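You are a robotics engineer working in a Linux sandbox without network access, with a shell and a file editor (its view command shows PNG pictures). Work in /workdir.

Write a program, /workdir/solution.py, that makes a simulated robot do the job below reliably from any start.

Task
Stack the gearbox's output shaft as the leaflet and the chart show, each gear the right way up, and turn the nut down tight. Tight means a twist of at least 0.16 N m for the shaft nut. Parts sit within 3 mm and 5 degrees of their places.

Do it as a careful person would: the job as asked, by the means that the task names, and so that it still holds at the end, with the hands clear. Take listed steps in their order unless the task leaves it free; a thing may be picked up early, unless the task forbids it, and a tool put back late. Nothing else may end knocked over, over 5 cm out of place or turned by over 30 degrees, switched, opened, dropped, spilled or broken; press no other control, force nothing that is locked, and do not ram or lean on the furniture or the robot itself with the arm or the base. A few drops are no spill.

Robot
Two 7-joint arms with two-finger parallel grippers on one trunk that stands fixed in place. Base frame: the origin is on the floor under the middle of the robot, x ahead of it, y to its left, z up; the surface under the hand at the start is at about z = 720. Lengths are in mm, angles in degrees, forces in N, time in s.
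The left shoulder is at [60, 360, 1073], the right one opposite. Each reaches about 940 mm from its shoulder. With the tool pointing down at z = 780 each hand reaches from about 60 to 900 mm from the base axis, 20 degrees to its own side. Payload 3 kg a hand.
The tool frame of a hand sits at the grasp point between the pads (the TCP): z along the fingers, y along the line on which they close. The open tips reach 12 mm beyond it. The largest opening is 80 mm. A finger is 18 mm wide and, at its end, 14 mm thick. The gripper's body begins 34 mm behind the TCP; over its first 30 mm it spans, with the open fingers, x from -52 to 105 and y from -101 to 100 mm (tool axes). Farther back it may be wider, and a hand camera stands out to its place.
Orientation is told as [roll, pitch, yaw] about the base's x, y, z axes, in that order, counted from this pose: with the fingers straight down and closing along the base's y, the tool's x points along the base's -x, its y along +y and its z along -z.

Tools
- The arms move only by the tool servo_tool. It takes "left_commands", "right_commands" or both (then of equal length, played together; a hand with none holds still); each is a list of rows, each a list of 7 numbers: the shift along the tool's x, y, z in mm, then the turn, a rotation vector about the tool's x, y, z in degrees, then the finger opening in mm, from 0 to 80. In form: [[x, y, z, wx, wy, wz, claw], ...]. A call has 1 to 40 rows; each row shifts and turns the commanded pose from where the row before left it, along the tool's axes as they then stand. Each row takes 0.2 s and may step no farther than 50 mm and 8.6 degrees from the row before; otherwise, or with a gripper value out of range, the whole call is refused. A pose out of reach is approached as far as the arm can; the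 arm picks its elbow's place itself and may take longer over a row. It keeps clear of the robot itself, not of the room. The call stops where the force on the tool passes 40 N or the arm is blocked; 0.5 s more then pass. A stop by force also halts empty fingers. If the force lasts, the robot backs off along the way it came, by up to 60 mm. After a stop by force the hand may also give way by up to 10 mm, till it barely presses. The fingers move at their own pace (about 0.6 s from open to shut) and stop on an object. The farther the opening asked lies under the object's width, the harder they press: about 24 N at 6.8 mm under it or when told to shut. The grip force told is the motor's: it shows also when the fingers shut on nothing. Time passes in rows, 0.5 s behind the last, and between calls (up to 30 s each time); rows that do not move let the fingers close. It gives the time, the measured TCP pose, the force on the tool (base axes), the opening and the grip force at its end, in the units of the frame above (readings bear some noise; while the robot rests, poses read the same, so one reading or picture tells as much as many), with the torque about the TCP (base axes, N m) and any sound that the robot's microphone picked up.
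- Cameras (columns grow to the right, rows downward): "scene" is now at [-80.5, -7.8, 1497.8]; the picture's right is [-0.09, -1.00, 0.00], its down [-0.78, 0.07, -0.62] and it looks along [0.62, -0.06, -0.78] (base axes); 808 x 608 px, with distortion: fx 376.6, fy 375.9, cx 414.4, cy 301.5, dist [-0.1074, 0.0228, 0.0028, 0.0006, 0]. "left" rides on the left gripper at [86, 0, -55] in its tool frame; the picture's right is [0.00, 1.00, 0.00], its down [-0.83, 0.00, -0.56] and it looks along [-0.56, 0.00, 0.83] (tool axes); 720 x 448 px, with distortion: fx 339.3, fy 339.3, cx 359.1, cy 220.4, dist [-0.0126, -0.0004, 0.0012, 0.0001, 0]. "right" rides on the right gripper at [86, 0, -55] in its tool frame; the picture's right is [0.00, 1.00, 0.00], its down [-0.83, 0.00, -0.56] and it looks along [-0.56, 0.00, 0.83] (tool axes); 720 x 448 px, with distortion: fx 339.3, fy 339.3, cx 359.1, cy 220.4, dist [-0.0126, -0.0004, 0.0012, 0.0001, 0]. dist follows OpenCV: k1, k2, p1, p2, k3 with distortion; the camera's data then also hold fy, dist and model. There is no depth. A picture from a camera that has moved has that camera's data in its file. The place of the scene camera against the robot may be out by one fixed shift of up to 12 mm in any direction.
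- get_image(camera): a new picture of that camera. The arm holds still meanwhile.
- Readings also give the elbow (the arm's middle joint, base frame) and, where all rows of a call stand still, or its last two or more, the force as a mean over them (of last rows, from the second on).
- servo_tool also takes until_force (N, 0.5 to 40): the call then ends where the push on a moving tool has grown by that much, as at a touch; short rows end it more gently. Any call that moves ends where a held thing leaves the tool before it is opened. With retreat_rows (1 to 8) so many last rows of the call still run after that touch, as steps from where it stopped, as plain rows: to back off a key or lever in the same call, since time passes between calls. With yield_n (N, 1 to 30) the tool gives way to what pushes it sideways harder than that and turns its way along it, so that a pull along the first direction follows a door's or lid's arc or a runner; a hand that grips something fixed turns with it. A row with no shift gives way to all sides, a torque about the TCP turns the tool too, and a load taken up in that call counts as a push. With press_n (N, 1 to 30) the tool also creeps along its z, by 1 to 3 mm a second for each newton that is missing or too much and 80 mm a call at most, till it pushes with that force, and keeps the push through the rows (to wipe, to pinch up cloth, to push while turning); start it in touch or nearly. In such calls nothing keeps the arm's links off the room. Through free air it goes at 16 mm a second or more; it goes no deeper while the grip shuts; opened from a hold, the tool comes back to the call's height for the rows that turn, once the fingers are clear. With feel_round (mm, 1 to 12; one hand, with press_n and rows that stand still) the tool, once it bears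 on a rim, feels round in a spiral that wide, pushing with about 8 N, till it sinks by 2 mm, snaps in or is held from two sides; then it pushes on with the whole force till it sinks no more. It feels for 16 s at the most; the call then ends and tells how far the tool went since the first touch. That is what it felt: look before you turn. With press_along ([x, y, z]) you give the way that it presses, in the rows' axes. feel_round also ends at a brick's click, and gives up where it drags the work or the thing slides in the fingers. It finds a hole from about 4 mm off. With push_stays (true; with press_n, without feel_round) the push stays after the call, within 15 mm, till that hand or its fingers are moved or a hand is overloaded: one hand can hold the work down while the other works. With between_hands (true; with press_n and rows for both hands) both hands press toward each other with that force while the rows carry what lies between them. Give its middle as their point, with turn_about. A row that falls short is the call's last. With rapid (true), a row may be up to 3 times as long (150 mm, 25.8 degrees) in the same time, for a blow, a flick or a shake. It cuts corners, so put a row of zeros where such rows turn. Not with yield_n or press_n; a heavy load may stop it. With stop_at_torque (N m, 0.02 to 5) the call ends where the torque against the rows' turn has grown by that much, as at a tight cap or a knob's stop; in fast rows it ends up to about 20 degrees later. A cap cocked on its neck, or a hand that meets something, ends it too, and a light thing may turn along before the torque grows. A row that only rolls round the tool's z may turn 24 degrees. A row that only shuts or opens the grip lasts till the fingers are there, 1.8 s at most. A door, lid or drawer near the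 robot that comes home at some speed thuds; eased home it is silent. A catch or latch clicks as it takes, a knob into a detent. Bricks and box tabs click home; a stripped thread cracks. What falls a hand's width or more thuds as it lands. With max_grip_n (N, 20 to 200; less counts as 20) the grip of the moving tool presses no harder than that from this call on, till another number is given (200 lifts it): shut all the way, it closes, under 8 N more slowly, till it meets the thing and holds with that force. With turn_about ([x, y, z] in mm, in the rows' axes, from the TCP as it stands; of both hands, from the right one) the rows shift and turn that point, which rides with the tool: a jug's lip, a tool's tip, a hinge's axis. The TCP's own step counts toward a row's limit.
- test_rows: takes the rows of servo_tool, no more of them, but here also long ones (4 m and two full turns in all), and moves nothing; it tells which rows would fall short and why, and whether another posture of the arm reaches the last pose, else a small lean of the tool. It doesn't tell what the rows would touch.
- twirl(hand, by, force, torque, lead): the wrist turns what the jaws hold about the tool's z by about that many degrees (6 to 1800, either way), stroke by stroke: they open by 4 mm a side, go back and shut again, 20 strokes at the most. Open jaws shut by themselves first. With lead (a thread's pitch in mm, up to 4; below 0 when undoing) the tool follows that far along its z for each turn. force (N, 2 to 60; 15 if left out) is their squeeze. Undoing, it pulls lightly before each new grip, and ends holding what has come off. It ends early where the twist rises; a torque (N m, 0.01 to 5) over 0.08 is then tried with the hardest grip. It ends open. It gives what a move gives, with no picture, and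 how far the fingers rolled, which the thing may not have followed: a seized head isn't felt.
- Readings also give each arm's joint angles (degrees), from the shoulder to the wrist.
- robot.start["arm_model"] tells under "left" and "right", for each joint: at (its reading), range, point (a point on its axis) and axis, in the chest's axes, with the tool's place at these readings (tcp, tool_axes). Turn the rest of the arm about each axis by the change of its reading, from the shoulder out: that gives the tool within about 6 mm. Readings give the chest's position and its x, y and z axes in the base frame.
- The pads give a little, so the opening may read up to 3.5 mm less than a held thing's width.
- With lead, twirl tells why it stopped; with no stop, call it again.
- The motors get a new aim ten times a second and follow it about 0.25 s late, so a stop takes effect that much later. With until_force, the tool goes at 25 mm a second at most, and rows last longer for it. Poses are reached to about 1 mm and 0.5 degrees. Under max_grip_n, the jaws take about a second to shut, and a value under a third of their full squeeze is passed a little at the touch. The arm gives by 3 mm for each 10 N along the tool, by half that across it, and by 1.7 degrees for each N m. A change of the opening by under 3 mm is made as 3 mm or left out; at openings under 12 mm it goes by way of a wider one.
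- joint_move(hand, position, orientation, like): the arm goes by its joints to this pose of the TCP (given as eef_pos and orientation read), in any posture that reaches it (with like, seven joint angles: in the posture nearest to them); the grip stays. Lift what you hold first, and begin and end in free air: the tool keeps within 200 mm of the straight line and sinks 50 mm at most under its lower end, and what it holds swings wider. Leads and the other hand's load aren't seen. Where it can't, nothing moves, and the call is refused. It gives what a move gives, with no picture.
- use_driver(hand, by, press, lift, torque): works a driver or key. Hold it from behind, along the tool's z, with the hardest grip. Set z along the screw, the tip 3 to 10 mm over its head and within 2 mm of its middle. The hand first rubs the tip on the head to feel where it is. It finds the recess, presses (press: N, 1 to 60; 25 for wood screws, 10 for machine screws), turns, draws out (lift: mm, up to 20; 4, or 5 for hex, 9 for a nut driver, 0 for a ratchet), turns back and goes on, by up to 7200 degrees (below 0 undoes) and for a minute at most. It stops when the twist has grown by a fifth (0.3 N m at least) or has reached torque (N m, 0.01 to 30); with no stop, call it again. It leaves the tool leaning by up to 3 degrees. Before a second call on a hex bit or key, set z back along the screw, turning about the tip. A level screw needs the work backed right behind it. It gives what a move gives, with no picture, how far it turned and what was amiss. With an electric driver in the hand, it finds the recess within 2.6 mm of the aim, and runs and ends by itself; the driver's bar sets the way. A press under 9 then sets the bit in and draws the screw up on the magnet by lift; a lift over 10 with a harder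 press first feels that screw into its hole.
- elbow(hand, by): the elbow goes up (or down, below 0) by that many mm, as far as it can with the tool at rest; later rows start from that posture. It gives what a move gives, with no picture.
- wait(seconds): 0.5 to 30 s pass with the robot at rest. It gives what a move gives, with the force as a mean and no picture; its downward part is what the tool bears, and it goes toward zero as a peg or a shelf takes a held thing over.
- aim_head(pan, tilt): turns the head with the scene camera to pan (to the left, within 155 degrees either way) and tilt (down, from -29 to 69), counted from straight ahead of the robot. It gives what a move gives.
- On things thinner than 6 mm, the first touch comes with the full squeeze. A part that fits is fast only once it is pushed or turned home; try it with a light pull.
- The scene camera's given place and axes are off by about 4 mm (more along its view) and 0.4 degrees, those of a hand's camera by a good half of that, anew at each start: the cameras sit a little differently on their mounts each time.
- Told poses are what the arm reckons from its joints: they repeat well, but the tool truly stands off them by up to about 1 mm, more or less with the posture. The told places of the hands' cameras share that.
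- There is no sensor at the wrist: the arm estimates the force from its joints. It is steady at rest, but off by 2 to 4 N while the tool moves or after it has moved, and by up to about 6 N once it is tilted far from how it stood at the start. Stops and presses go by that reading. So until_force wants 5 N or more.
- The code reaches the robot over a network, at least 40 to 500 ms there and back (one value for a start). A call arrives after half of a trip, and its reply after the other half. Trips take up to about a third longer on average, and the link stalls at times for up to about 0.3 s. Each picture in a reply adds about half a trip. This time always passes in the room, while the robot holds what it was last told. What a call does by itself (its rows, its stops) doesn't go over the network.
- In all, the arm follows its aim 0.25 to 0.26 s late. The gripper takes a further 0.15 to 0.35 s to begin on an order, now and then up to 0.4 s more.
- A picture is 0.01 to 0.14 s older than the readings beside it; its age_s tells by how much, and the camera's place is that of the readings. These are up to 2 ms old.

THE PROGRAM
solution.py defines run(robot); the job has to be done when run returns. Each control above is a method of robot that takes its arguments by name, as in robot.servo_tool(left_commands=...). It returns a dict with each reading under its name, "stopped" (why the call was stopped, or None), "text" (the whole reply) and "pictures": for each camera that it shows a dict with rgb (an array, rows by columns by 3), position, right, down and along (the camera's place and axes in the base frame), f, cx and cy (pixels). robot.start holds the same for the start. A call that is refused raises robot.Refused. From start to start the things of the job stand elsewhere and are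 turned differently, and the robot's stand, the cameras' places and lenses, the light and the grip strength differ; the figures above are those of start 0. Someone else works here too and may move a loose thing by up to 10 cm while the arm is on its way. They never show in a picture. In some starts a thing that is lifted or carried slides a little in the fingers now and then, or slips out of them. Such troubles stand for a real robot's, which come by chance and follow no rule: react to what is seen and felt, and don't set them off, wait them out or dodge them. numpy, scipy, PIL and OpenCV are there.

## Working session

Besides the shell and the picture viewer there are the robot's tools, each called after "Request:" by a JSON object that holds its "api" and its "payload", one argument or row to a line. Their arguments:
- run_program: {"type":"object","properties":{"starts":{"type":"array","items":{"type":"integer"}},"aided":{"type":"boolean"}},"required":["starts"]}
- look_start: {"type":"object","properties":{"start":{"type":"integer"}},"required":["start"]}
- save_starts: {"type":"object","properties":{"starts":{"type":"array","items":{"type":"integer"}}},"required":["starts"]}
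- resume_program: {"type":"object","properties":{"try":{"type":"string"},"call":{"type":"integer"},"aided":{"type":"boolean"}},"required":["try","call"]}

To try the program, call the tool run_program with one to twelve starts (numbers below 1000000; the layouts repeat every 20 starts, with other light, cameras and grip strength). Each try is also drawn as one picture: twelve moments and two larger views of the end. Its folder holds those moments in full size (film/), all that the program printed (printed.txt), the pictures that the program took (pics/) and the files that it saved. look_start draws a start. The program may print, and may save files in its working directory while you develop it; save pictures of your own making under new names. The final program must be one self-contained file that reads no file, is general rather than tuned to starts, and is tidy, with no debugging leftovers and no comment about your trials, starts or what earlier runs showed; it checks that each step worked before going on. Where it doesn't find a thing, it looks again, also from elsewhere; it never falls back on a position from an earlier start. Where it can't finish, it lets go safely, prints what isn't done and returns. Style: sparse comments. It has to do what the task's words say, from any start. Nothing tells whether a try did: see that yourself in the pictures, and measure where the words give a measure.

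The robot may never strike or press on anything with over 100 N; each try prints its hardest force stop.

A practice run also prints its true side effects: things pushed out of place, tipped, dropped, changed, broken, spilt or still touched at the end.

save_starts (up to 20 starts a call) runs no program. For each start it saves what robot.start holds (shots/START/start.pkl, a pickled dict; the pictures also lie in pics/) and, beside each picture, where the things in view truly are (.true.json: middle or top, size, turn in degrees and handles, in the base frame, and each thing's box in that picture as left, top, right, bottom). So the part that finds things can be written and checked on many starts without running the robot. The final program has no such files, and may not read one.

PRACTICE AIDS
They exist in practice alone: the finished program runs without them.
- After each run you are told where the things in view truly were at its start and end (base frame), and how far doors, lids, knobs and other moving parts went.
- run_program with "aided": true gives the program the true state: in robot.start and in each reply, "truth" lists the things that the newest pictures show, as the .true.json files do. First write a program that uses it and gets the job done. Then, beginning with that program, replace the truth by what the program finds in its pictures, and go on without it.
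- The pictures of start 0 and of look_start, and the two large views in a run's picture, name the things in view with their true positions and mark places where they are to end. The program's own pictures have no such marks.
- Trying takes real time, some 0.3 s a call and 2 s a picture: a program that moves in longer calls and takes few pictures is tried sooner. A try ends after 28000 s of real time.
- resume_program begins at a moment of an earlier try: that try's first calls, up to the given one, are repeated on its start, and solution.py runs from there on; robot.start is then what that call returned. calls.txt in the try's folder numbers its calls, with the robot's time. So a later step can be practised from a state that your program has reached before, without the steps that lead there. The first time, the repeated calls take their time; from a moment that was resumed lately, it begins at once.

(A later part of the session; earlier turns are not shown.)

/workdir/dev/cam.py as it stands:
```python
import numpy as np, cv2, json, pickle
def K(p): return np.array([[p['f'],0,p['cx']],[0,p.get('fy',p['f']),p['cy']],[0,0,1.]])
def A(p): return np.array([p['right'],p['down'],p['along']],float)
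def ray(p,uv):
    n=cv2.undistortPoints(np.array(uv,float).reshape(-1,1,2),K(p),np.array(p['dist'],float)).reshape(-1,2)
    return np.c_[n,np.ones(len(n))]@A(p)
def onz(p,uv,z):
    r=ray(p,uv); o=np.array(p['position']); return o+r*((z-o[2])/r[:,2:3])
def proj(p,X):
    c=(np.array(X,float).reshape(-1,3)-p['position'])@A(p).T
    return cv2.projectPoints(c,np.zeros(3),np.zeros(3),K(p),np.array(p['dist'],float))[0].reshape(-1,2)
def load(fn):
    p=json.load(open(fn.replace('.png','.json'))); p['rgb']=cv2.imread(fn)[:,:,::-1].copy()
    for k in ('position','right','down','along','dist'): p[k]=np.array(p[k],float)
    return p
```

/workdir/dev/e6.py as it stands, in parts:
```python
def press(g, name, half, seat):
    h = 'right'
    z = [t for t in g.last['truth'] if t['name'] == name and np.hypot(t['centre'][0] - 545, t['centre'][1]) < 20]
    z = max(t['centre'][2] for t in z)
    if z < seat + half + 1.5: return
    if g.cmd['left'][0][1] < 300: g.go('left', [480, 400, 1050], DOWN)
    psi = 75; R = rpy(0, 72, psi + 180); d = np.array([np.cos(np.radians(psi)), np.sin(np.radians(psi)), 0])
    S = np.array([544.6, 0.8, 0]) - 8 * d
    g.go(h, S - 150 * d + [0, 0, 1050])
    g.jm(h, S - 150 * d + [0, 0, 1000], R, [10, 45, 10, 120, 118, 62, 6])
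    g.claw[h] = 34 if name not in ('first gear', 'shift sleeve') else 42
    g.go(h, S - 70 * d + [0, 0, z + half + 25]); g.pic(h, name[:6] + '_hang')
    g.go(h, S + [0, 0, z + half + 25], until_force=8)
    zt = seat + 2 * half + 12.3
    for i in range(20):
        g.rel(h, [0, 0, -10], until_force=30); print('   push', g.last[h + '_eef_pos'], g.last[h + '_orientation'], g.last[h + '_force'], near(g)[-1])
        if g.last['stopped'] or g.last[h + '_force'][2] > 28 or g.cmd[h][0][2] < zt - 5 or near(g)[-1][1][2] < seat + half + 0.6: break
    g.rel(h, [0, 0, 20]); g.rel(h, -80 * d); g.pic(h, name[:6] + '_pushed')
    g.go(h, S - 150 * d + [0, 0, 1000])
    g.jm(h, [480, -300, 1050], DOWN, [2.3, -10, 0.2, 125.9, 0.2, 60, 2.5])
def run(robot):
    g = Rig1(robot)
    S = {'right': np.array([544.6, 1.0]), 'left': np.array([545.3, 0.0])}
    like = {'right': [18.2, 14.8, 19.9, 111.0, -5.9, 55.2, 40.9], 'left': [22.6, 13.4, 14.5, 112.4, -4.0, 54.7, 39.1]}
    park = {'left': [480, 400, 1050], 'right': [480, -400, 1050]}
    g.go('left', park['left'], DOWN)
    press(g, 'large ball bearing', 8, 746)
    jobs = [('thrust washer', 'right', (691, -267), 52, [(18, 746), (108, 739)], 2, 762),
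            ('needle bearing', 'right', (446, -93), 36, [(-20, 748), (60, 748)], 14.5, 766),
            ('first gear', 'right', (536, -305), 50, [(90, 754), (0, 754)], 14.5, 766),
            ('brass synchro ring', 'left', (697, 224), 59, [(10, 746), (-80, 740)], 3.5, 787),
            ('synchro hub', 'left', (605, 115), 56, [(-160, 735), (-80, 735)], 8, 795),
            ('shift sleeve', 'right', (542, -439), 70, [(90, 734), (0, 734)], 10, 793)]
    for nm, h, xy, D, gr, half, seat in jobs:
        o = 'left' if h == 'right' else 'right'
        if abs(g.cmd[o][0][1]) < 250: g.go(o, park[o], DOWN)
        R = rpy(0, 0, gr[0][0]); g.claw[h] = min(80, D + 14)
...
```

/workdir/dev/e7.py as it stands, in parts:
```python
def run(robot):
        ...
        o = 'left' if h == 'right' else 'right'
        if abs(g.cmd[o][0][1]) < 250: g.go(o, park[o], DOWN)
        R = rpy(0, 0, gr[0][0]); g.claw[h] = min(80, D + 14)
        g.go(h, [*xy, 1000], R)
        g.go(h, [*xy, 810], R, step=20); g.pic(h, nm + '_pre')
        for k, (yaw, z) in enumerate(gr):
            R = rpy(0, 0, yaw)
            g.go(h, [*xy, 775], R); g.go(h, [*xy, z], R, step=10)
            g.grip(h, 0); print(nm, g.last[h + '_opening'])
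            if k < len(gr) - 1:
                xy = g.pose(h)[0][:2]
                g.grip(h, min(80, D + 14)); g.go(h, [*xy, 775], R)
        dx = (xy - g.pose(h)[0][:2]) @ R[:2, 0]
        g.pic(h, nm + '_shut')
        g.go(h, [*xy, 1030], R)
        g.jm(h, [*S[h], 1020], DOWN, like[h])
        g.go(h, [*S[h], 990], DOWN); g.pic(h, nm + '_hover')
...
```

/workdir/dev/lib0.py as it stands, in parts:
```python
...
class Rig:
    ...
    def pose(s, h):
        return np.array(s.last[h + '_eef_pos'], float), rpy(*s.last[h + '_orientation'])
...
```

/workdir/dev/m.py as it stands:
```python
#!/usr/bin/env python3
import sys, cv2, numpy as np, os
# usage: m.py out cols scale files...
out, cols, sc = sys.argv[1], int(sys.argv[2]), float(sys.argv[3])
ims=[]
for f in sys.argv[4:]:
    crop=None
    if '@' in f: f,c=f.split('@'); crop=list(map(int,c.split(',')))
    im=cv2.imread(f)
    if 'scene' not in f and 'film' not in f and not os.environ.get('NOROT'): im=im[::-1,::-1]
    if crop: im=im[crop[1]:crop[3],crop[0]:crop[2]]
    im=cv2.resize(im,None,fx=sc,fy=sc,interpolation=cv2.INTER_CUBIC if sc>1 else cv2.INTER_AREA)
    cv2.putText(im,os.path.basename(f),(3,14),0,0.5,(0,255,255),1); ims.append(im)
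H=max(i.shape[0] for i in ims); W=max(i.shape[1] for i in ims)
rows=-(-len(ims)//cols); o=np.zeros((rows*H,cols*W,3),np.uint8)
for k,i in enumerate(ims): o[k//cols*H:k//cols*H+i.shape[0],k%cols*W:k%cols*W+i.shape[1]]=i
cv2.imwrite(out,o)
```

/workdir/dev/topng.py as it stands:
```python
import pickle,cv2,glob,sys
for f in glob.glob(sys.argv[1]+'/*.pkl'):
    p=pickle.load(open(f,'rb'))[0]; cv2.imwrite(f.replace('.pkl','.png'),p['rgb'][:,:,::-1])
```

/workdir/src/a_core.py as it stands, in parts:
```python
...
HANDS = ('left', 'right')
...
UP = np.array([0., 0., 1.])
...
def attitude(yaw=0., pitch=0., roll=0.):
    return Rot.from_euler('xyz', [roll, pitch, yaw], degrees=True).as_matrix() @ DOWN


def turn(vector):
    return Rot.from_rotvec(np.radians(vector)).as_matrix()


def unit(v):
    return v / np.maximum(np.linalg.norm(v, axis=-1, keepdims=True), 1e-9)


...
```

```bash
ls /workdir/runs
```

```text
002_start0
003_start0
004_start0
005_start0
006_start0
007_start0
008_start0
009_start1
009_start10
009_start12
009_start13
009_start17
009_start18
009_start19
009_start3
009_start5
009_start7
```

```bash
cd /workdir; for d in runs/009_*; do echo $d $(stat -c %y $d/sv_left_430.pkl | cut -c12-19) $(stat -c %y $d/top_right.pkl| cut -c12-19) $(stat -c %y $d/film.png| cut -c12-19); python3 dev/topng.py $d; done; R=runs/009_start13; Q=runs/009_start5; dev/m.py v/a.png 3 0.8 $R/sv_left_{430,270,110}.png $R/sv_right_{110,270,430}.png $Q/sv_left_270.png $Q/sv_right_270.png $Q/top_left.png
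```

```text
runs/009_start1 00:38:13 00:38:28 00:00:00
runs/009_start10 00:37:53 00:38:06 00:00:00
runs/009_start12 00:38:30 00:38:43 00:00:00
runs/009_start13 00:38:10 00:38:25 00:00:00
runs/009_start17 00:38:13 00:38:28 00:00:00
runs/009_start18 00:37:52 00:38:07 00:00:00
runs/009_start19 00:38:31 00:38:46 00:00:00
runs/009_start3 00:37:52 00:38:06 00:00:00
runs/009_start5 00:38:11 00:38:25 00:00:00
runs/009_start7 00:37:53 00:38:07 00:00:00
```

View /workdir/v/a.png

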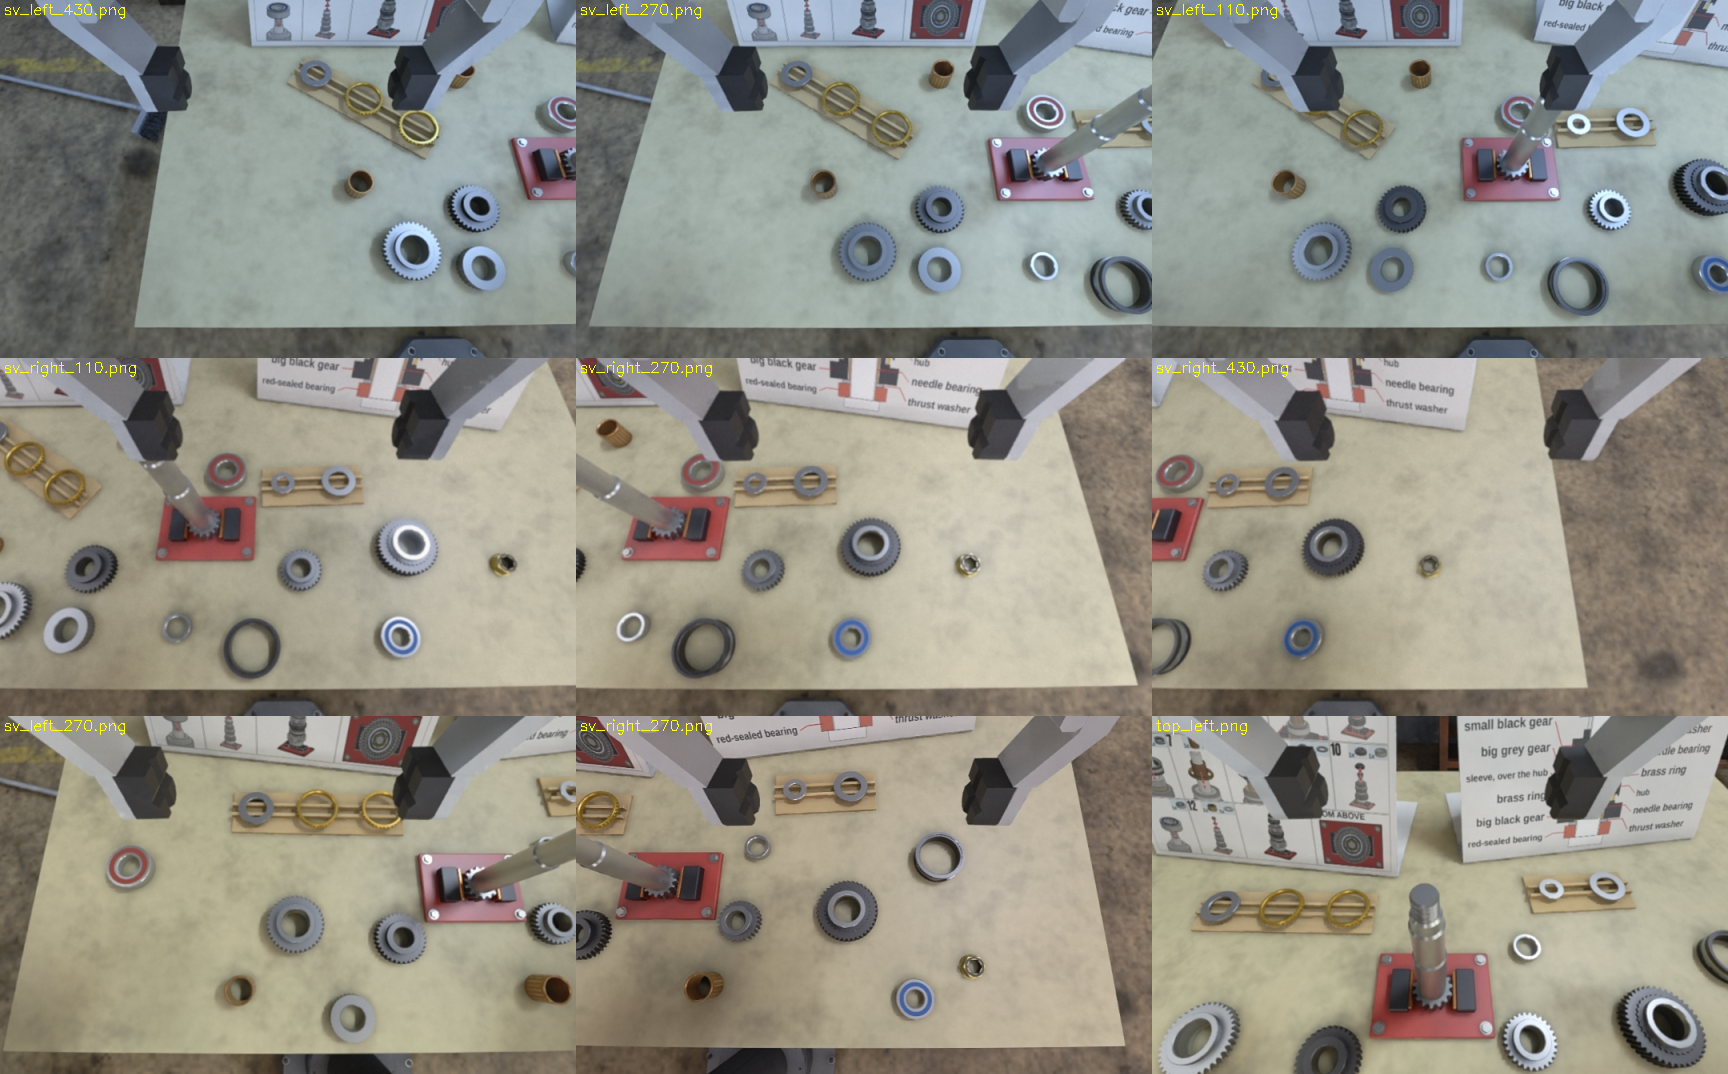

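```bash
cd /workdir; ls runs/007_start0/*.pkl | xargs -n1 basename | tr '\n' ' '; R=runs/008_start0; Q=runs/004_start0; python3 dev/topng.py $Q; C=@200,0,520,260; dev/m.py v/a.png 4 1.5 $Q/{bearing,washer,needle,gear1,ring,hub,sleeve}_hover.png$C $R/{gear2,gear3,spacer,gear4,small,nutw,nut,washer2,needle2}_hover.png$C
```

```text
brass _after.pkl brass _down.pkl brass _hang.pkl brass _hover.pkl brass _pushed.pkl first _after.pkl first _down.pkl first _hang.pkl first _hover.pkl first _pushed.pkl large _hang.pkl large _pushed.pkl needle_after.pkl needle_down.pkl needle_hang.pkl needle_hover.pkl needle_pushed.pkl shift _after.pkl shift _down.pkl shift _hover.pkl synchr_after.pkl synchr_down.pkl synchr_hang.pkl synchr_hover.pkl synchr_pushed.pkl thrust_after.pkl thrust_down.pkl thrust_hang.pkl thrust_hover.pkl thrust_pushed.pkl 
```

View /workdir/v/a.png

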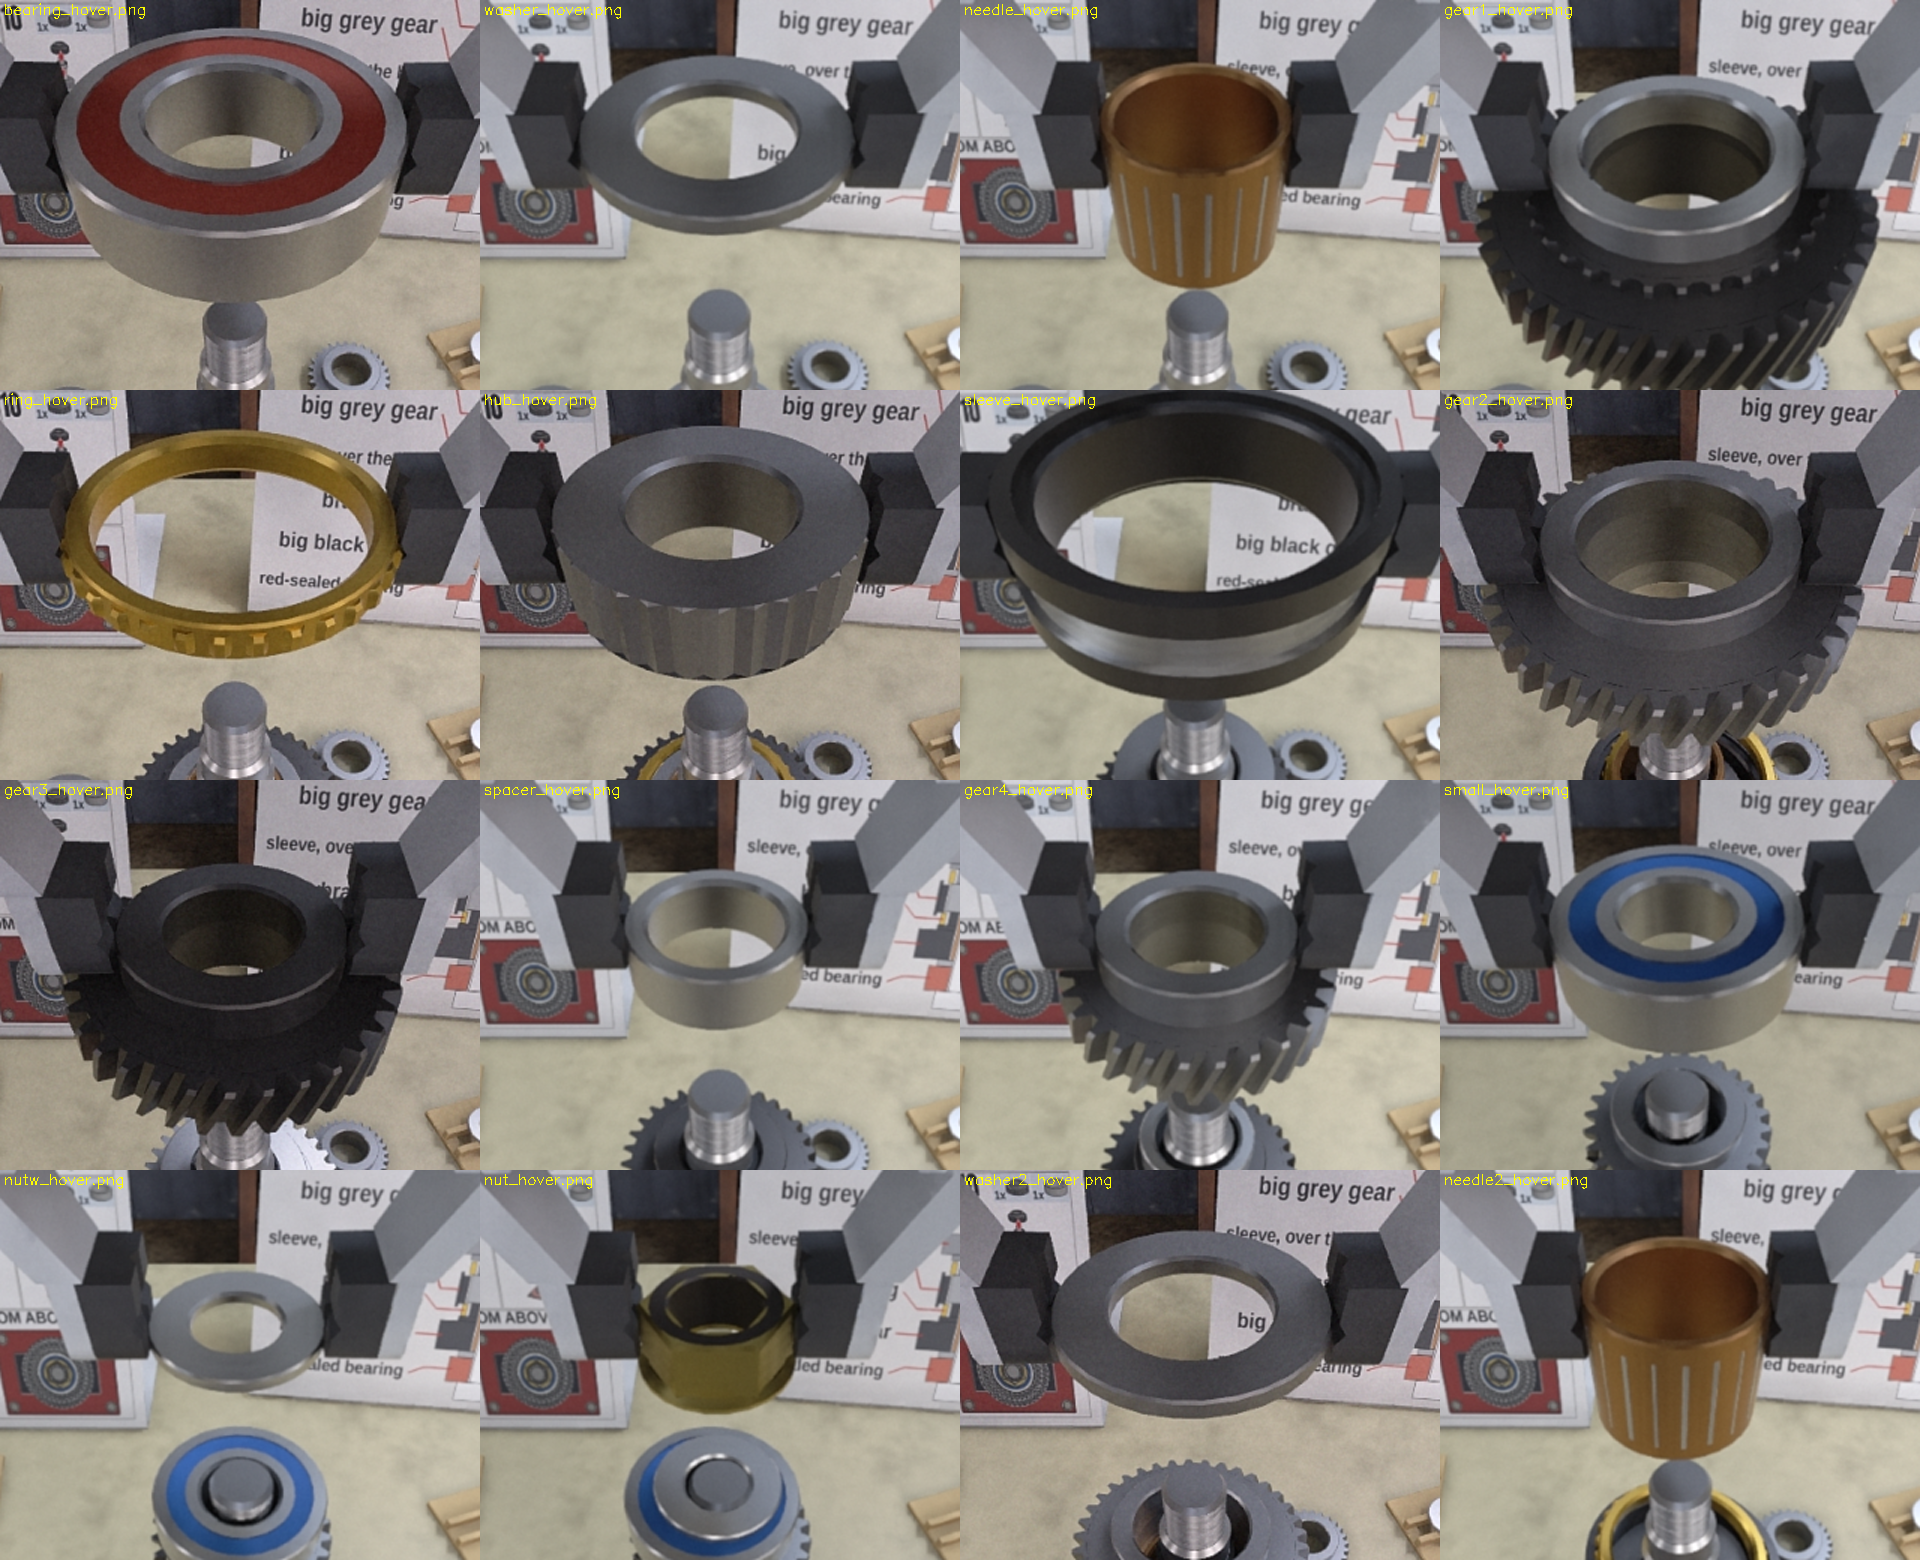

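```bash
cd /workdir; python3 - <<'EOF'
import pickle,glob,numpy as np
exec(open('src/a_core.py').read())
for h in HANDS:
    D=[]
    for f in sorted(glob.glob(f'runs/009_*/*{h}*.pkl')):
        p,l,t=pickle.load(open(f,'rb'))
        R=attitude(*l[h+'_orientation'][::-1]); A=np.array([p['right'],p['down'],p['along']])
        D.append([*(R.T@(p['position']-l[h+'_eef_pos'])),*Rot.from_matrix(R.T@A.T).as_euler('xyz',degrees=True)])
    D=np.array(D); print(h,D.mean(0).round(3),D.std(0).round(3))
    D=[]
    for f in sorted(glob.glob(f'runs/003_*/fing_{h}*.pkl')):
        p,l,t=pickle.load(open(f,'rb')); print(p['position'],l[h+'_eef_pos'],l[h+'_orientation'],p['along'],p['right'])
for f in sorted(glob.glob(f'runs/009_*/sv_right_270.pkl')):
    p,l,t=pickle.load(open(f,'rb')); print([ (x['name'],x['centre']) for x in t if 'shaft' in x['name'] or 'board' in x['name']], p['f'],p['cx'],p['cy'])
EOF
```

```text
left [ 8.5363e+01  1.1710e+00 -5.4623e+01 -3.4235e+01 -6.8000e-02  9.0004e+01] [0.302 0.34  0.291 0.074 0.122 0.06 ]
[295.9 201.5 823.4] [381.3, 200.6, 769.0] [-0.1, -0.1, 0.2] [ 5.638e-01 -7.000e-04 -8.259e-01] [-0.0037  1.     -0.0034]
[295.9 201.5 823.4] [381.3, 200.6, 769.0] [-0.1, -0.1, 0.2] [ 5.639e-01 -7.000e-04 -8.259e-01] [-0.0037  1.     -0.0035]
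[295.9 201.6 823.4] [381.3, 200.8, 769.0] [-0.1, -0.1, 0.2] [ 5.638e-01 -5.000e-04 -8.259e-01] [-0.0041  1.     -0.0035]
[295.7 200.7 824.3] [381.0, 199.6, 770.0] [-0.1, -0.1, 0.2] [ 0.5638 -0.0009 -0.8259] [-0.0037  1.     -0.0037]
[295.9 201.5 823.4] [381.3, 200.6, 769.0] [-0.1, -0.1, 0.2] [ 5.638e-01 -7.000e-04 -8.259e-01] [-0.0037  1.     -0.0035]
right [ 8.5761e+01  8.9300e-01 -5.4257e+01 -3.4235e+01 -2.0000e-03  9.0014e+01] [0.249 0.293 0.309 0.101 0.083 0.065]
[ 294.4 -200.   825. ] [380.3, -200.8, 770.9] [0.0, -0.1, 0.1] [ 5.637e-01  1.000e-04 -8.260e-01] [-0.0029  1.     -0.0019]
[ 294.4 -200.   825. ] [380.2, -200.8, 770.9] [0.0, -0.1, 0.1] [ 5.636e-01  1.000e-04 -8.260e-01] [-0.0029  1.     -0.0019]
[ 294.4 -200.   825. ] [380.3, -200.8, 770.9] [0.0, -0.1, 0.1] [ 5.637e-01  1.000e-04 -8.260e-01] [-0.0029  1.     -0.0019]
[ 294.4 -200.   825. ] [380.2, -200.9, 770.9] [0.0, -0.1, 0.1] [ 5.637e-01  1.000e-04 -8.260e-01] [-0.0029  1.     -0.0019]
[ 294.4 -200.   825. ] [380.3, -200.8, 770.9] [0.0, -0.1, 0.1] [ 5.637e-01  1.000e-04 -8.260e-01] [-0.0029  1.     -0.0019]
[] 339.3 359.1 220.4
[] 339.3 359.1 220.4
[] 339.3 359.1 220.4
[] 339.3 359.1 220.4
[] 339.3 359.1 220.4
[] 339.3 359.1 220.4
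[] 339.3 359.1 220.4
[] 339.3 359.1 220.4
[] 339.3 359.1 220.4
[] 339.3 359.1 220.4
```

```bash
cd /workdir; python3 - <<'EOF'
import pickle,glob,numpy as np
np.set_printoptions(suppress=True,linewidth=200)
exec(open('src/a_core.py').read())
def show(f,h):
    p,l,t=pickle.load(open(f,'rb'))
    R=attitude(*l[h+'_orientation'][::-1]); A=np.array([p['right'],p['down'],p['along']])
    print(f[5:].ljust(32),(R.T@(p['position']-l[h+'_eef_pos'])).round(2),Rot.from_matrix(R.T@A.T).as_euler('xyz',degrees=True).round(2),np.round(l[h+'_eef_pos']),np.round(l[h+'_orientation']),np.round(l[h+'_joint angles']))
for i in range(12): show(f'runs/003_start0/cal_right_{i}.pkl','right')
for f in sorted(glob.glob('runs/009_start1[03]/*right*.pkl')): show(f,'right')
for f in sorted(glob.glob('runs/008_start0/s*_[hd]*.pkl')): show(f,'right')
EOF
```

```text
003_start0/cal_right_0.pkl       [ 85.6    0.99 -54.4 ] [-34.23  -0.04  90.01] [ 545.    4. 1000.] [0. 0. 0.] [ 18.  15.  20. 111.  -6.  55.  41.]
003_start0/cal_right_1.pkl       [ 86.     0.89 -54.1 ] [-34.22  -0.06  90.04] [544.   4. 955.] [0. 0. 0.] [ 19.  18.  19. 113.  -8.  50.  42.]
003_start0/cal_right_2.pkl       [ 85.8    0.87 -54.21] [-34.28  -0.03  89.93] [484.   4. 959.] [-0.  0. -0.] [ 20.  11.  21. 123.  -6.  47.  45.]
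003_start0/cal_right_3.pkl       [ 86.     0.89 -54.4 ] [-34.22  -0.05  90.01] [524.  64. 981.] [0. 0. 0.] [ 23.  20.  21. 107.  -9.  55.  48.]
003_start0/cal_right_4.pkl       [ 85.8    0.55 -54.4 ] [-34.26  -0.05  89.93] [524. -56. 980.] [ 0.  0. -0.] [ 15.   8.  19. 123.  -3.  49.  36.]
003_start0/cal_right_5.pkl       [ 85.91   1.05 -54.2 ] [-34.19  -0.13  89.94] [543.   4. 960.] [-0.  0. 45.] [ 15.  18.  23. 113. -10.  50.  -2.]
003_start0/cal_right_6.pkl       [ 85.39   0.59 -54.25] [-34.09  -0.04  89.93] [544.   4. 960.] [ 0.  0. 90.] [ 10.  19.  29. 113. -12.  51. -45.]
003_start0/cal_right_7.pkl       [ 85.8    0.95 -54.45] [-34.12   0.01  90.02] [544. -46. 980.] [-0. -0. 90.] [  5.  12.  29. 119.  -8.  51. -52.]
003_start0/cal_right_8.pkl       [ 85.8    0.88 -54.3 ] [-34.28  -0.01  89.97] [544.   5. 959.] [ -0.  -0. -45.] [ 24.  18.  14. 113.  -6.  50.  86.]
003_start0/cal_right_9.pkl       [ 85.58   0.66 -54.06] [-34.32   0.06  89.97] [544.   4. 960.] [ -0.   0. -90.] [ 65.  19. -30. 113.  13.  50. 118.]
003_start0/cal_right_10.pkl      [ 85.6    0.86 -54.4 ] [-34.31   0.02  89.94] [544.  54. 980.] [ -0.   0. -90.] [ 76.  26. -39. 104.  19.  57. 118.]
003_start0/cal_right_11.pkl      [ 85.71   0.91 -54.6 ] [-34.24  -0.06  90.  ] [544.   4. 955.] [-0. -0.  0.] [ 60.  19. -25. 113.  10.  50.  30.]
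009_start10/sv_right_110.pkl     [ 85.91   0.52 -54.82] [-34.26   0.02  89.89] [ 558. -114. 1024.] [ 0. 16.  0.] [ 23.  12.   1. 108.   6.  74.  22.]
009_start10/sv_right_270.pkl     [ 85.77   0.71 -54.34] [-34.22  -0.03  89.92] [ 559. -275. 1024.] [ 0. 16.  0.] [  5.   4.   4. 118.   2.  73.   8.]
009_start10/sv_right_430.pkl     [ 85.37   1.2  -54.03] [-34.11  -0.11  89.93] [ 558. -435. 1024.] [ 0. 16.  0.] [ -3.   4.  -5. 118.  -2.  73.  -8.]
009_start10/top_right.pkl        [ 85.9    0.81 -54.1 ] [-34.24   0.02  89.88] [ 640.   -5. 1010.] [-0.  0. -0.] [30. 26.  2. 91. -1. 63. 32.]
009_start13/sv_right_110.pkl     [ 85.67   0.68 -54.32] [-34.19  -0.04  90.05] [ 514.  -19. 1024.] [ 0. 15. -0.] [ 32.  13.   2. 107.   8.  73.  31.]
009_start13/sv_right_270.pkl     [ 85.81   0.91 -54.08] [-34.18   0.03  90.11] [ 514. -177. 1024.] [-0. 15.  0.] [ 15.   1.   5. 122.   5.  71.  18.]
009_start13/sv_right_430.pkl     [ 85.98   0.97 -53.92] [-34.16  -0.23  89.96] [ 514. -338. 1024.] [ 0. 15. -0.] [  7.  -4.  -4. 128.   1.  71.   2.]
009_start13/top_right.pkl        [ 85.89   0.6  -54.9 ] [-34.28  -0.    90.  ] [ 596.   92. 1010.] [ 0.  0. -0.] [38. 30.  2. 85. -1. 65. 41.]
008_start0/small_down.pkl        [ 85.89   0.65 -54.2 ] [-34.24  -0.09  90.  ] [543.   0. 929.] [0. 0. 0.] [ 22.  20.  15. 115.  -7.  46.  41.]
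008_start0/small_hover.pkl       [ 85.7    0.94 -54.2 ] [-34.21  -0.11  89.98] [544.   0. 990.] [0. 0. 0.] [ 21.  15.  16. 112.  -5.  54.  40.]
008_start0/spacer_down.pkl       [ 85.81   0.83 -54.15] [-34.27  -0.06  90.02] [545.   1. 916.] [ 0. -0. -0.] [ 21.  21.  16. 115.  -8.  44.  42.]
008_start0/spacer_hover.pkl      [ 85.8    0.8  -54.15] [-34.28  -0.06  89.95] [544.   1. 990.] [ 0.  0. -0.] [ 23.  15.  14. 112.  -4.  54.  40.]
```

```bash
cd /workdir; cat > src/b_vision.py <<'EOF'


class View:
    """A picture with its camera, placed in any frame."""

    def __init__(self, picture, eye=None, axes=None):
        self.lens = picture
        self.rgb = picture['rgb'].astype(np.float32)
        self.tone = cv2.GaussianBlur(255 * (self.rgb / 255 + 0.02) ** 0.7, (0, 0), 0.6)
        self.eye = np.array(picture['position'], float) if eye is None else eye
        self.axes = np.array([picture['right'], picture['down'], picture['along']], float) if axes is None else axes
        self.free = np.ones(self.rgb.shape[:2], np.uint8)
        self.free[:2] = self.free[-2:] = self.free[:, :2] = self.free[:, -2:] = 0

    def project(self, points):
        c = (points - self.eye) @ self.axes.T
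        depth = np.maximum(c[..., 2], 1e-3)
        x, y = np.clip(c[..., 0] / depth, -2, 2), np.clip(c[..., 1] / depth, -2, 2)
        k1, k2, p1, p2, k3 = self.lens['dist']
        r2 = x * x + y * y
        g = 1 + r2 * (k1 + r2 * (k2 + r2 * k3))
        u = self.lens['f'] * (x * g + 2 * p1 * x * y + p2 * (r2 + 2 * x * x)) + self.lens['cx']
        v = self.lens['fy'] * (y * g + p1 * (r2 + 2 * y * y) + 2 * p2 * x * y) + self.lens['cy']
        return np.stack([u, v], -1)

    def sees(self, points):
        uv = np.rint(self.project(points)).astype(int)
        h, w = self.free.shape
        return self.free[np.clip(uv[..., 1], 0, h - 1), np.clip(uv[..., 0], 0, w - 1)] > 0

    def colours(self, grid):
        return cv2.remap(self.rgb, self.project(grid).astype(np.float32), None, cv2.INTER_LINEAR)

    def edges(self, points, tangents, offsets):
        """Edge strength (0 to 1) across each model point at these pixel offsets, and the normals."""
        uv = self.project(points)
        along = unit(self.project(points + 0.1 * tangents) - uv)
        normal = along[:, ::-1] * [1, -1]
        line = uv[:, None] + offsets[:, None] * normal[:, None]

        def tone(a, n):
            where = line + (a * along + n * normal)[:, None]
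            return cv2.remap(self.tone, where.astype(np.float32), None, cv2.INTER_CUBIC, borderMode=cv2.BORDER_REPLICATE)

        a, b, c, d = tone(-1, -0.6), tone(-1, 0.6), tone(1, -0.6), tone(1, 0.6)
        across = np.linalg.norm(b + d - a - c, axis=2) / 2.4
        lengthwise = np.linalg.norm(c + d - a - b, axis=2) / 4
        strength = across ** 3 / (across ** 2 + 9 * lengthwise ** 2 + 4)
        return strength / (strength + 16), normal


class Shape:
    """A solid of revolution: (r, z) corners of its outside and of its bore, bottom up, and printed circles."""

    def __init__(self, outer, inner, marks=(), rough=()):
        self.outer, self.inner = np.array(outer, float), np.array(inner, float)
        self.radius, self.height = self.outer[:, 0].max(), self.outer[-1, 1]
        self.bore = self.inner[:, 0].min()
        self.circles = [(r, z, 0.4 if r in rough else 1.) for r, z in [*outer, *inner, *marks] if r > 0]

    def hides(self, points, eye):
        z = np.arange(self.outer[0, 1] + 0.1, self.height, 0.4)
        ray = eye - points
        t = (z - points[:, 2:]) / ray[:, 2:]
        r = np.hypot(points[:, :1] + t * ray[:, :1], points[:, 1:2] + t * ray[:, 1:2])
        solid = (r > np.interp(z, *self.inner.T[::-1]) + 0.03) & (r < np.interp(z, *self.outer.T[::-1]) - 0.03)
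        return (solid & (t > 0) & (t < 1)).any(1)

    def outline(self, eye, spacing):
        """Points, tangents and weights of the edges that show from eye, in the shape's frame."""
        facing, far = np.arctan2(eye[1], eye[0]), np.hypot(eye[0], eye[1])
        rows = []
        for r, z, weight in self.circles:
            n = int(2 * np.pi * r / spacing) + 1
            a, one = facing + (np.arange(n) + 0.5) * 2 * np.pi / n, np.ones(n)
            rows.append(np.c_[r * np.cos(a), r * np.sin(a), z * one, -np.sin(a), np.cos(a), 0 * one, weight * one])
        for (r, z0), (r1, z1) in zip(self.outer, self.outer[1:]):
            if r == r1 and far > 1.5 * r:
                steep = far / np.linalg.norm(eye)
                for a in facing + np.array([-1, 1]) * np.arccos(r / far):
                    rows += [[[r * np.cos(a), r * np.sin(a), z, 0, 0, 1, 1]]
                             for z in np.arange(z0 + 1, z1 - 0.5, spacing / steep)]
        rows = np.concatenate(rows)
        rows = rows[~self.hides(rows[:, :3], eye)]
        return rows[:, :3], rows[:, 3:6], rows[:, 6]


Fit = namedtuple('Fit', 'foot R score length')


def fit(view, shape, foot, span, R=np.eye(3), hidden=None, passes=2, pixels=4):
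    """Matches a shape's edges to the picture within span (x, y, z in mm, tilts in degrees) of a pose."""
    rng = np.random.default_rng(0)
    span = np.r_[span, 0, 0, 0][:5].astype(float)
    foot, score, length = np.array(foot, float), 0., 0.
    for turn_ in range(passes):
        eye = R.T @ (view.eye - foot)
        pixel = np.linalg.norm(eye - shape.height * UP) / view.lens['f']
        local, tangents, weights = shape.outline(eye, pixels * pixel)
        points, tangents = foot + local @ R.T, tangents @ R.T
        shown = view.sees(points) if hidden is None else view.sees(points) & ~hidden(points)
        if shown.sum() < 10:
            return Fit(foot, R, 0., 0.)
        points, tangents, weights = points[shown], tangents[shown], weights[shown]
        pivot = foot + shape.height * R[:, 2]
        moves = [*np.eye(3), *(np.cross(np.radians(a), points - pivot) for a in np.eye(3)[:2])]
        uv = view.project(points)
        flow = np.stack([(view.project(points + 0.1 * m) - uv) * 10 for m in moves])
        reach = int(min(70, (np.linalg.norm(flow, axis=2).max(1) * span).sum() + 4))
        table, normal = view.edges(points, tangents, np.arange(-reach, reach + 0.1, 0.5))
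        J = 2 * (flow * normal).sum(2)
        scale = 2 / np.maximum(np.sqrt((J ** 2).mean(1)), 1e-6) * (span > 0)
        rows = np.arange(len(points)) * table.shape[1]

        def rate(steps, values):
            s = np.clip(steps @ J + 2 * reach, 0, 4 * reach - 1e-3)
            i = s.astype(int)
            return (values[rows + i] * (1 - s + i) + values[rows + i + 1] * (s - i)) @ weights / weights.sum()

        cells = np.prod(np.maximum(1, span / np.maximum(scale, 1e-6)))
        steps = rng.uniform(-1, 1, (int(np.clip(2 * cells, 100, 4000)), 5)) * span
        steps[0] = 0
        loose = np.linalg.inv(np.linalg.cholesky(J @ J.T / (4 * len(points)) + np.diag(4 / np.maximum(span, 1e-4) ** 2)))
        for blur, keep in ((3, 24), (2, 12), (1.2, 6), (0.6, 3), (0.25, 1), (0.1, 1), (0.04, 1))[0 if turn_ == 0 else 2:]:
            values = (gaussian_filter1d(maximum_filter1d(table, int(2 * blur) | 1), blur) if blur > 1 else table).ravel()
            steps = steps[np.argsort(-rate(steps, values))[:keep]]
            near = steps[:, None] + rng.normal(0, 0.5 * blur, (keep, 8 * int((span > 0).sum()), 5)) @ loose
            steps = np.clip(np.r_[steps, near.reshape(-1, 5)], -span, span)
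        scores = rate(steps, table.ravel())
        step, score, length = steps[scores.argmax()], scores.max(), weights.sum() * pixels * pixel
        R = turn([step[3], step[4], 0]) @ R
        foot = pivot + step[:3] - shape.height * R[:, 2]
        span = np.minimum(span, 4 * scale)
    return Fit(foot, R, float(score), float(length))
EOF
cat > src/c_parts.py <<'EOF'


def wall(r, height, chamfer):
    """A cylinder's side with chamfered ends; a chamfer below zero suits a bore."""
    return [(r - chamfer, 0), (r, abs(chamfer)), (r, height - abs(chamfer)), (r - chamfer, height)]


SHAPES = {
    'large bearing': Shape(wall(31, 16, 1), wall(15.1, 16, -1), [(19.5, 16), (27, 16)]),
    'thrust washer': Shape(wall(26, 4, 0.5), wall(15.2, 4, -1)),
    'needle bearing': Shape(wall(18, 29, 1), wall(15.2, 29, -1)),
    'first gear': Shape([(40, 0), (40, 18), (30, 18), (30, 21), (25, 21), (25, 28), (24, 29)], wall(18.2, 29, -1), rough=(40, 30)),
    'brass ring': Shape(wall(29, 7, 0.5), wall(25.3, 7, -1)),
    'hub': Shape([(27.5, 0), (27.5, 16)], wall(15.2, 16, -1)),
    'sleeve': Shape([(35, 0), (35, 6), (33, 6), (33, 14), (35, 14), (35, 20)], [(32, 0), (32, 3), (28.2, 3), (28.2, 17), (32, 17), (32, 20)]),
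    'second gear': Shape([(25, 0), (25, 8), (30, 8), (30, 11), (36, 11), (36, 22), (25, 22), (25, 28), (24, 29)], wall(18.2, 29, -1), rough=(36, 30)),
    'third gear': Shape([(32, 0), (32, 13), (22, 13), (22, 20), (21, 21)], wall(13.2, 21, -1), rough=(32,)),
    'spacer': Shape(wall(18, 12, 0.5), wall(13.2, 12, -1)),
    'fourth gear': Shape([(27, 0), (27, 12), (20, 12), (20, 19), (19, 20)], wall(13.2, 20, -1), rough=(27,)),
    'small bearing': Shape(wall(25, 14, 1), wall(11.1, 14, -1), [(15, 14), (21.5, 14)]),
    'nut washer': Shape(wall(18, 3, 0.5), wall(9.3, 3, -0.5)),
    'nut': Shape([(15.5, 0), (15.5, 2), (14.2, 2), (14.2, 12), (12.5, 13)], wall(9, 13, -1), rough=(14.2,)),
}
EOF
cat > dev/vt.py <<'EOF'
import pickle, glob, sys, time
for f in ('a_core', 'b_vision', 'c_parts'): exec(open(f'/workdir/src/{f}.py').read())
np.set_printoptions(suppress=True, linewidth=200, precision=2)
CORR = {'right': [-0.71,-1.13,-1.08,-0.3,-0.14,0.17], 'left': [-2.7,1.36,1.4,0.07,-0.11,0.02]}
def which(p, l): return min(HANDS, key=lambda h: np.linalg.norm(p['position'] - l[h + '_eef_pos']))
def mask(v, tcp, R, w):
    for s in (-1, 1):
        for box in ([(x, s * (w / 2 + y), z) for x in (-9.5, 9.5) for y, z in ((0, 12.5), (15, 12.5), (18, -6), (0, -6))],
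                    [(x, s * (w / 2 + y), z) for x in (-11, 11) for y, z in ((4, -6), (18, -6), (40, -34), (12, -34))]):
            cv2.fillConvexPoly(v.free, cv2.convexHull(np.rint(v.project(tcp + np.array(box) @ R.T)).astype(np.int32)), 0)
def load(f, corr=None):
    p, l, t = pickle.load(open(f, 'rb')); h = which(p, l); v = View(p)
    if corr is None and 'start0/' in f: corr = CORR[h]
    if corr is not None:
        x = np.array(corr); v.eye = v.eye + x[:3] @ v.axes; v.axes = turn(x[3:]).T @ v.axes
    v.tcp = np.array(l[h + '_eef_pos']); v.R = attitude(*l[h + '_orientation'][::-1]); v.hand = h; v.truth = t; v.l = l
    mask(v, v.tcp, v.R, l[h + '_opening'])
    return v
def draw(v, items, box=None, sc=3, txt=''):
    im = cv2.resize(v.rgb[:, :, ::-1].astype(np.uint8), None, fx=sc, fy=sc, interpolation=cv2.INTER_CUBIC)
    m = cv2.resize(v.free, None, fx=sc, fy=sc, interpolation=cv2.INTER_NEAREST)
    im[cv2.morphologyEx(m, cv2.MORPH_GRADIENT, np.ones((2, 2), np.uint8)) > 0] = (255, 0, 255)
    for sh, f in items:
        P, T, W = sh.outline(f.R.T @ (v.eye - f.foot), 1.5); P = f.foot + P @ f.R.T
        for u in v.project(P[v.sees(P)]): cv2.circle(im, tuple(np.rint(((u + 0.5) * sc - 0.5) * 16).astype(int)), 12, (0, 255, 0), -1, cv2.LINE_AA, 4)
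    if box is not None:
        c = v.project(items[0][1].foot + items[0][0].height * UP * 0.6) * sc; im = cv2.getRectSubPix(im, (int(box[0] * sc), int(box[1] * sc)), (float(round(c[0])), float(round(c[1]))))
    im = im[::-1, ::-1].copy(); cv2.putText(im, txt, (3, 14), 0, 0.5, (0, 255, 255), 1)
    return im
def sheet(ims, cols, fn='/workdir/v/a.png'):
    ims = ims + [ims[0] * 0] * (-len(ims) % cols)
    cv2.imwrite(fn, np.vstack([np.hstack(ims[i:i + cols]) for i in range(0, len(ims), cols)]))
NAMES = {'bearing': 'large bearing', 'washer': 'thrust washer', 'needle': 'needle bearing', 'gear1': 'first gear', 'ring': 'brass ring', 'hub': 'hub', 'sleeve': 'sleeve', 'ring2': 'brass ring', 'needle2': 'needle bearing', 'gear2': 'second gear', 'washer2': 'thrust washer', 'gear3': 'third gear', 'spacer': 'spacer', 'gear4': 'fourth gear', 'small': 'small bearing', 'nutw': 'nut washer', 'nut': 'nut'}
def path(k, w): return glob.glob(f'/workdir/runs/00[48]_start0/{k}_{w}.pkl')[0]
EOF
grep -n "def corr" -A6 dev/ba.py
cat > dev/v1.py <<'EOF'
exec(open('/workdir/dev/vt.py').read())
ims = []
for k, n in NAMES.items():
    s = load(path(k, 'shut')); v = load(path(k, 'hover')); sh = SHAPES[n]
    base = 733 if 'washer' in n or 'ring' in n and 'bear' not in n else 720
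    g = v.tcp + [0, 0, base - s.tcp[2]]; t = time.time()
    f = fit(v, sh, g, [5, 2, 4, 4, 6])
    print(k.ljust(8), v.hand, f.foot - g, f.R[:2, 2] * 57.3, round(f.score, 2), round(f.length), round(time.time() - t, 2))
    ims.append(draw(v, [(sh, f)], (260, 190), 2.4, k))
sheet(ims[:9], 3); sheet(ims[9:], 3, '/workdir/v/b.png')
EOF
python3 dev/v1.py
```

```text
5:def corr(p,x):
6-    q=dict(p); M=A(p); q['position']=p['position']+x[:3]@M
7-    M2=Rot.from_rotvec(np.radians(x[3:6])).as_matrix().T@M
8-    q['right'],q['down'],q['along']=M2
9-    return q
10-def run(P):
11-    sift=cv2.SIFT_create(contrastThreshold=0.02)
bearing  left [0.92 0.15 0.96] [-0.21  0.31] 0.56 798 0.2
washer   right [1.07 0.46 0.23] [-0.33  0.19] 0.59 517 0.08
needle   right [-0.1  -0.02  0.2 ] [-0.67  0.51] 0.47 339 0.05
gear1    right [0.66 0.52 0.24] [-0.43  0.13] 0.42 696 0.15
ring     left [-0.68 -0.16  2.53] [ 0.11 -0.21] 0.6 665 0.12
hub      left [ 0.12 -0.14  1.94] [ 0.3  -0.23] 0.56 442 0.08
sleeve   right [-0.58 -0.13  0.21] [0.36 0.53] 0.52 983 0.2
ring2    left [ 0.06 -0.24  1.94] [-0.24 -0.1 ] 0.59 681 0.12
needle2  right [0.57 0.72 0.1 ] [ 0.11 -1.05] 0.47 345 0.05
gear2    left [2.7  0.09 0.52] [-0.65 -0.05] 0.36 632 0.13
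washer2  left [1.15 0.16 0.45] [-0.17  0.25] 0.6 518 0.09
gear3    left [1.57 0.59 1.  ] [-0.09 -0.11] 0.33 511 0.1
spacer   right [ 0.32  0.55 -2.38] [-0.42  0.11] 0.52 414 0.05
gear4    right [ 0.44  0.64 -0.39] [-0.48  0.15] 0.39 483 0.08
small    right [2.2  0.54 0.73] [-0.24  0.13] 0.38 655 0.1
nutw     right [ 3.22  0.81 -0.73] [-1.52  0.28] 0.49 363 0.04
nut      right [-3.57  0.43  2.75] [1.38 0.23] 0.42 331 0.04
```

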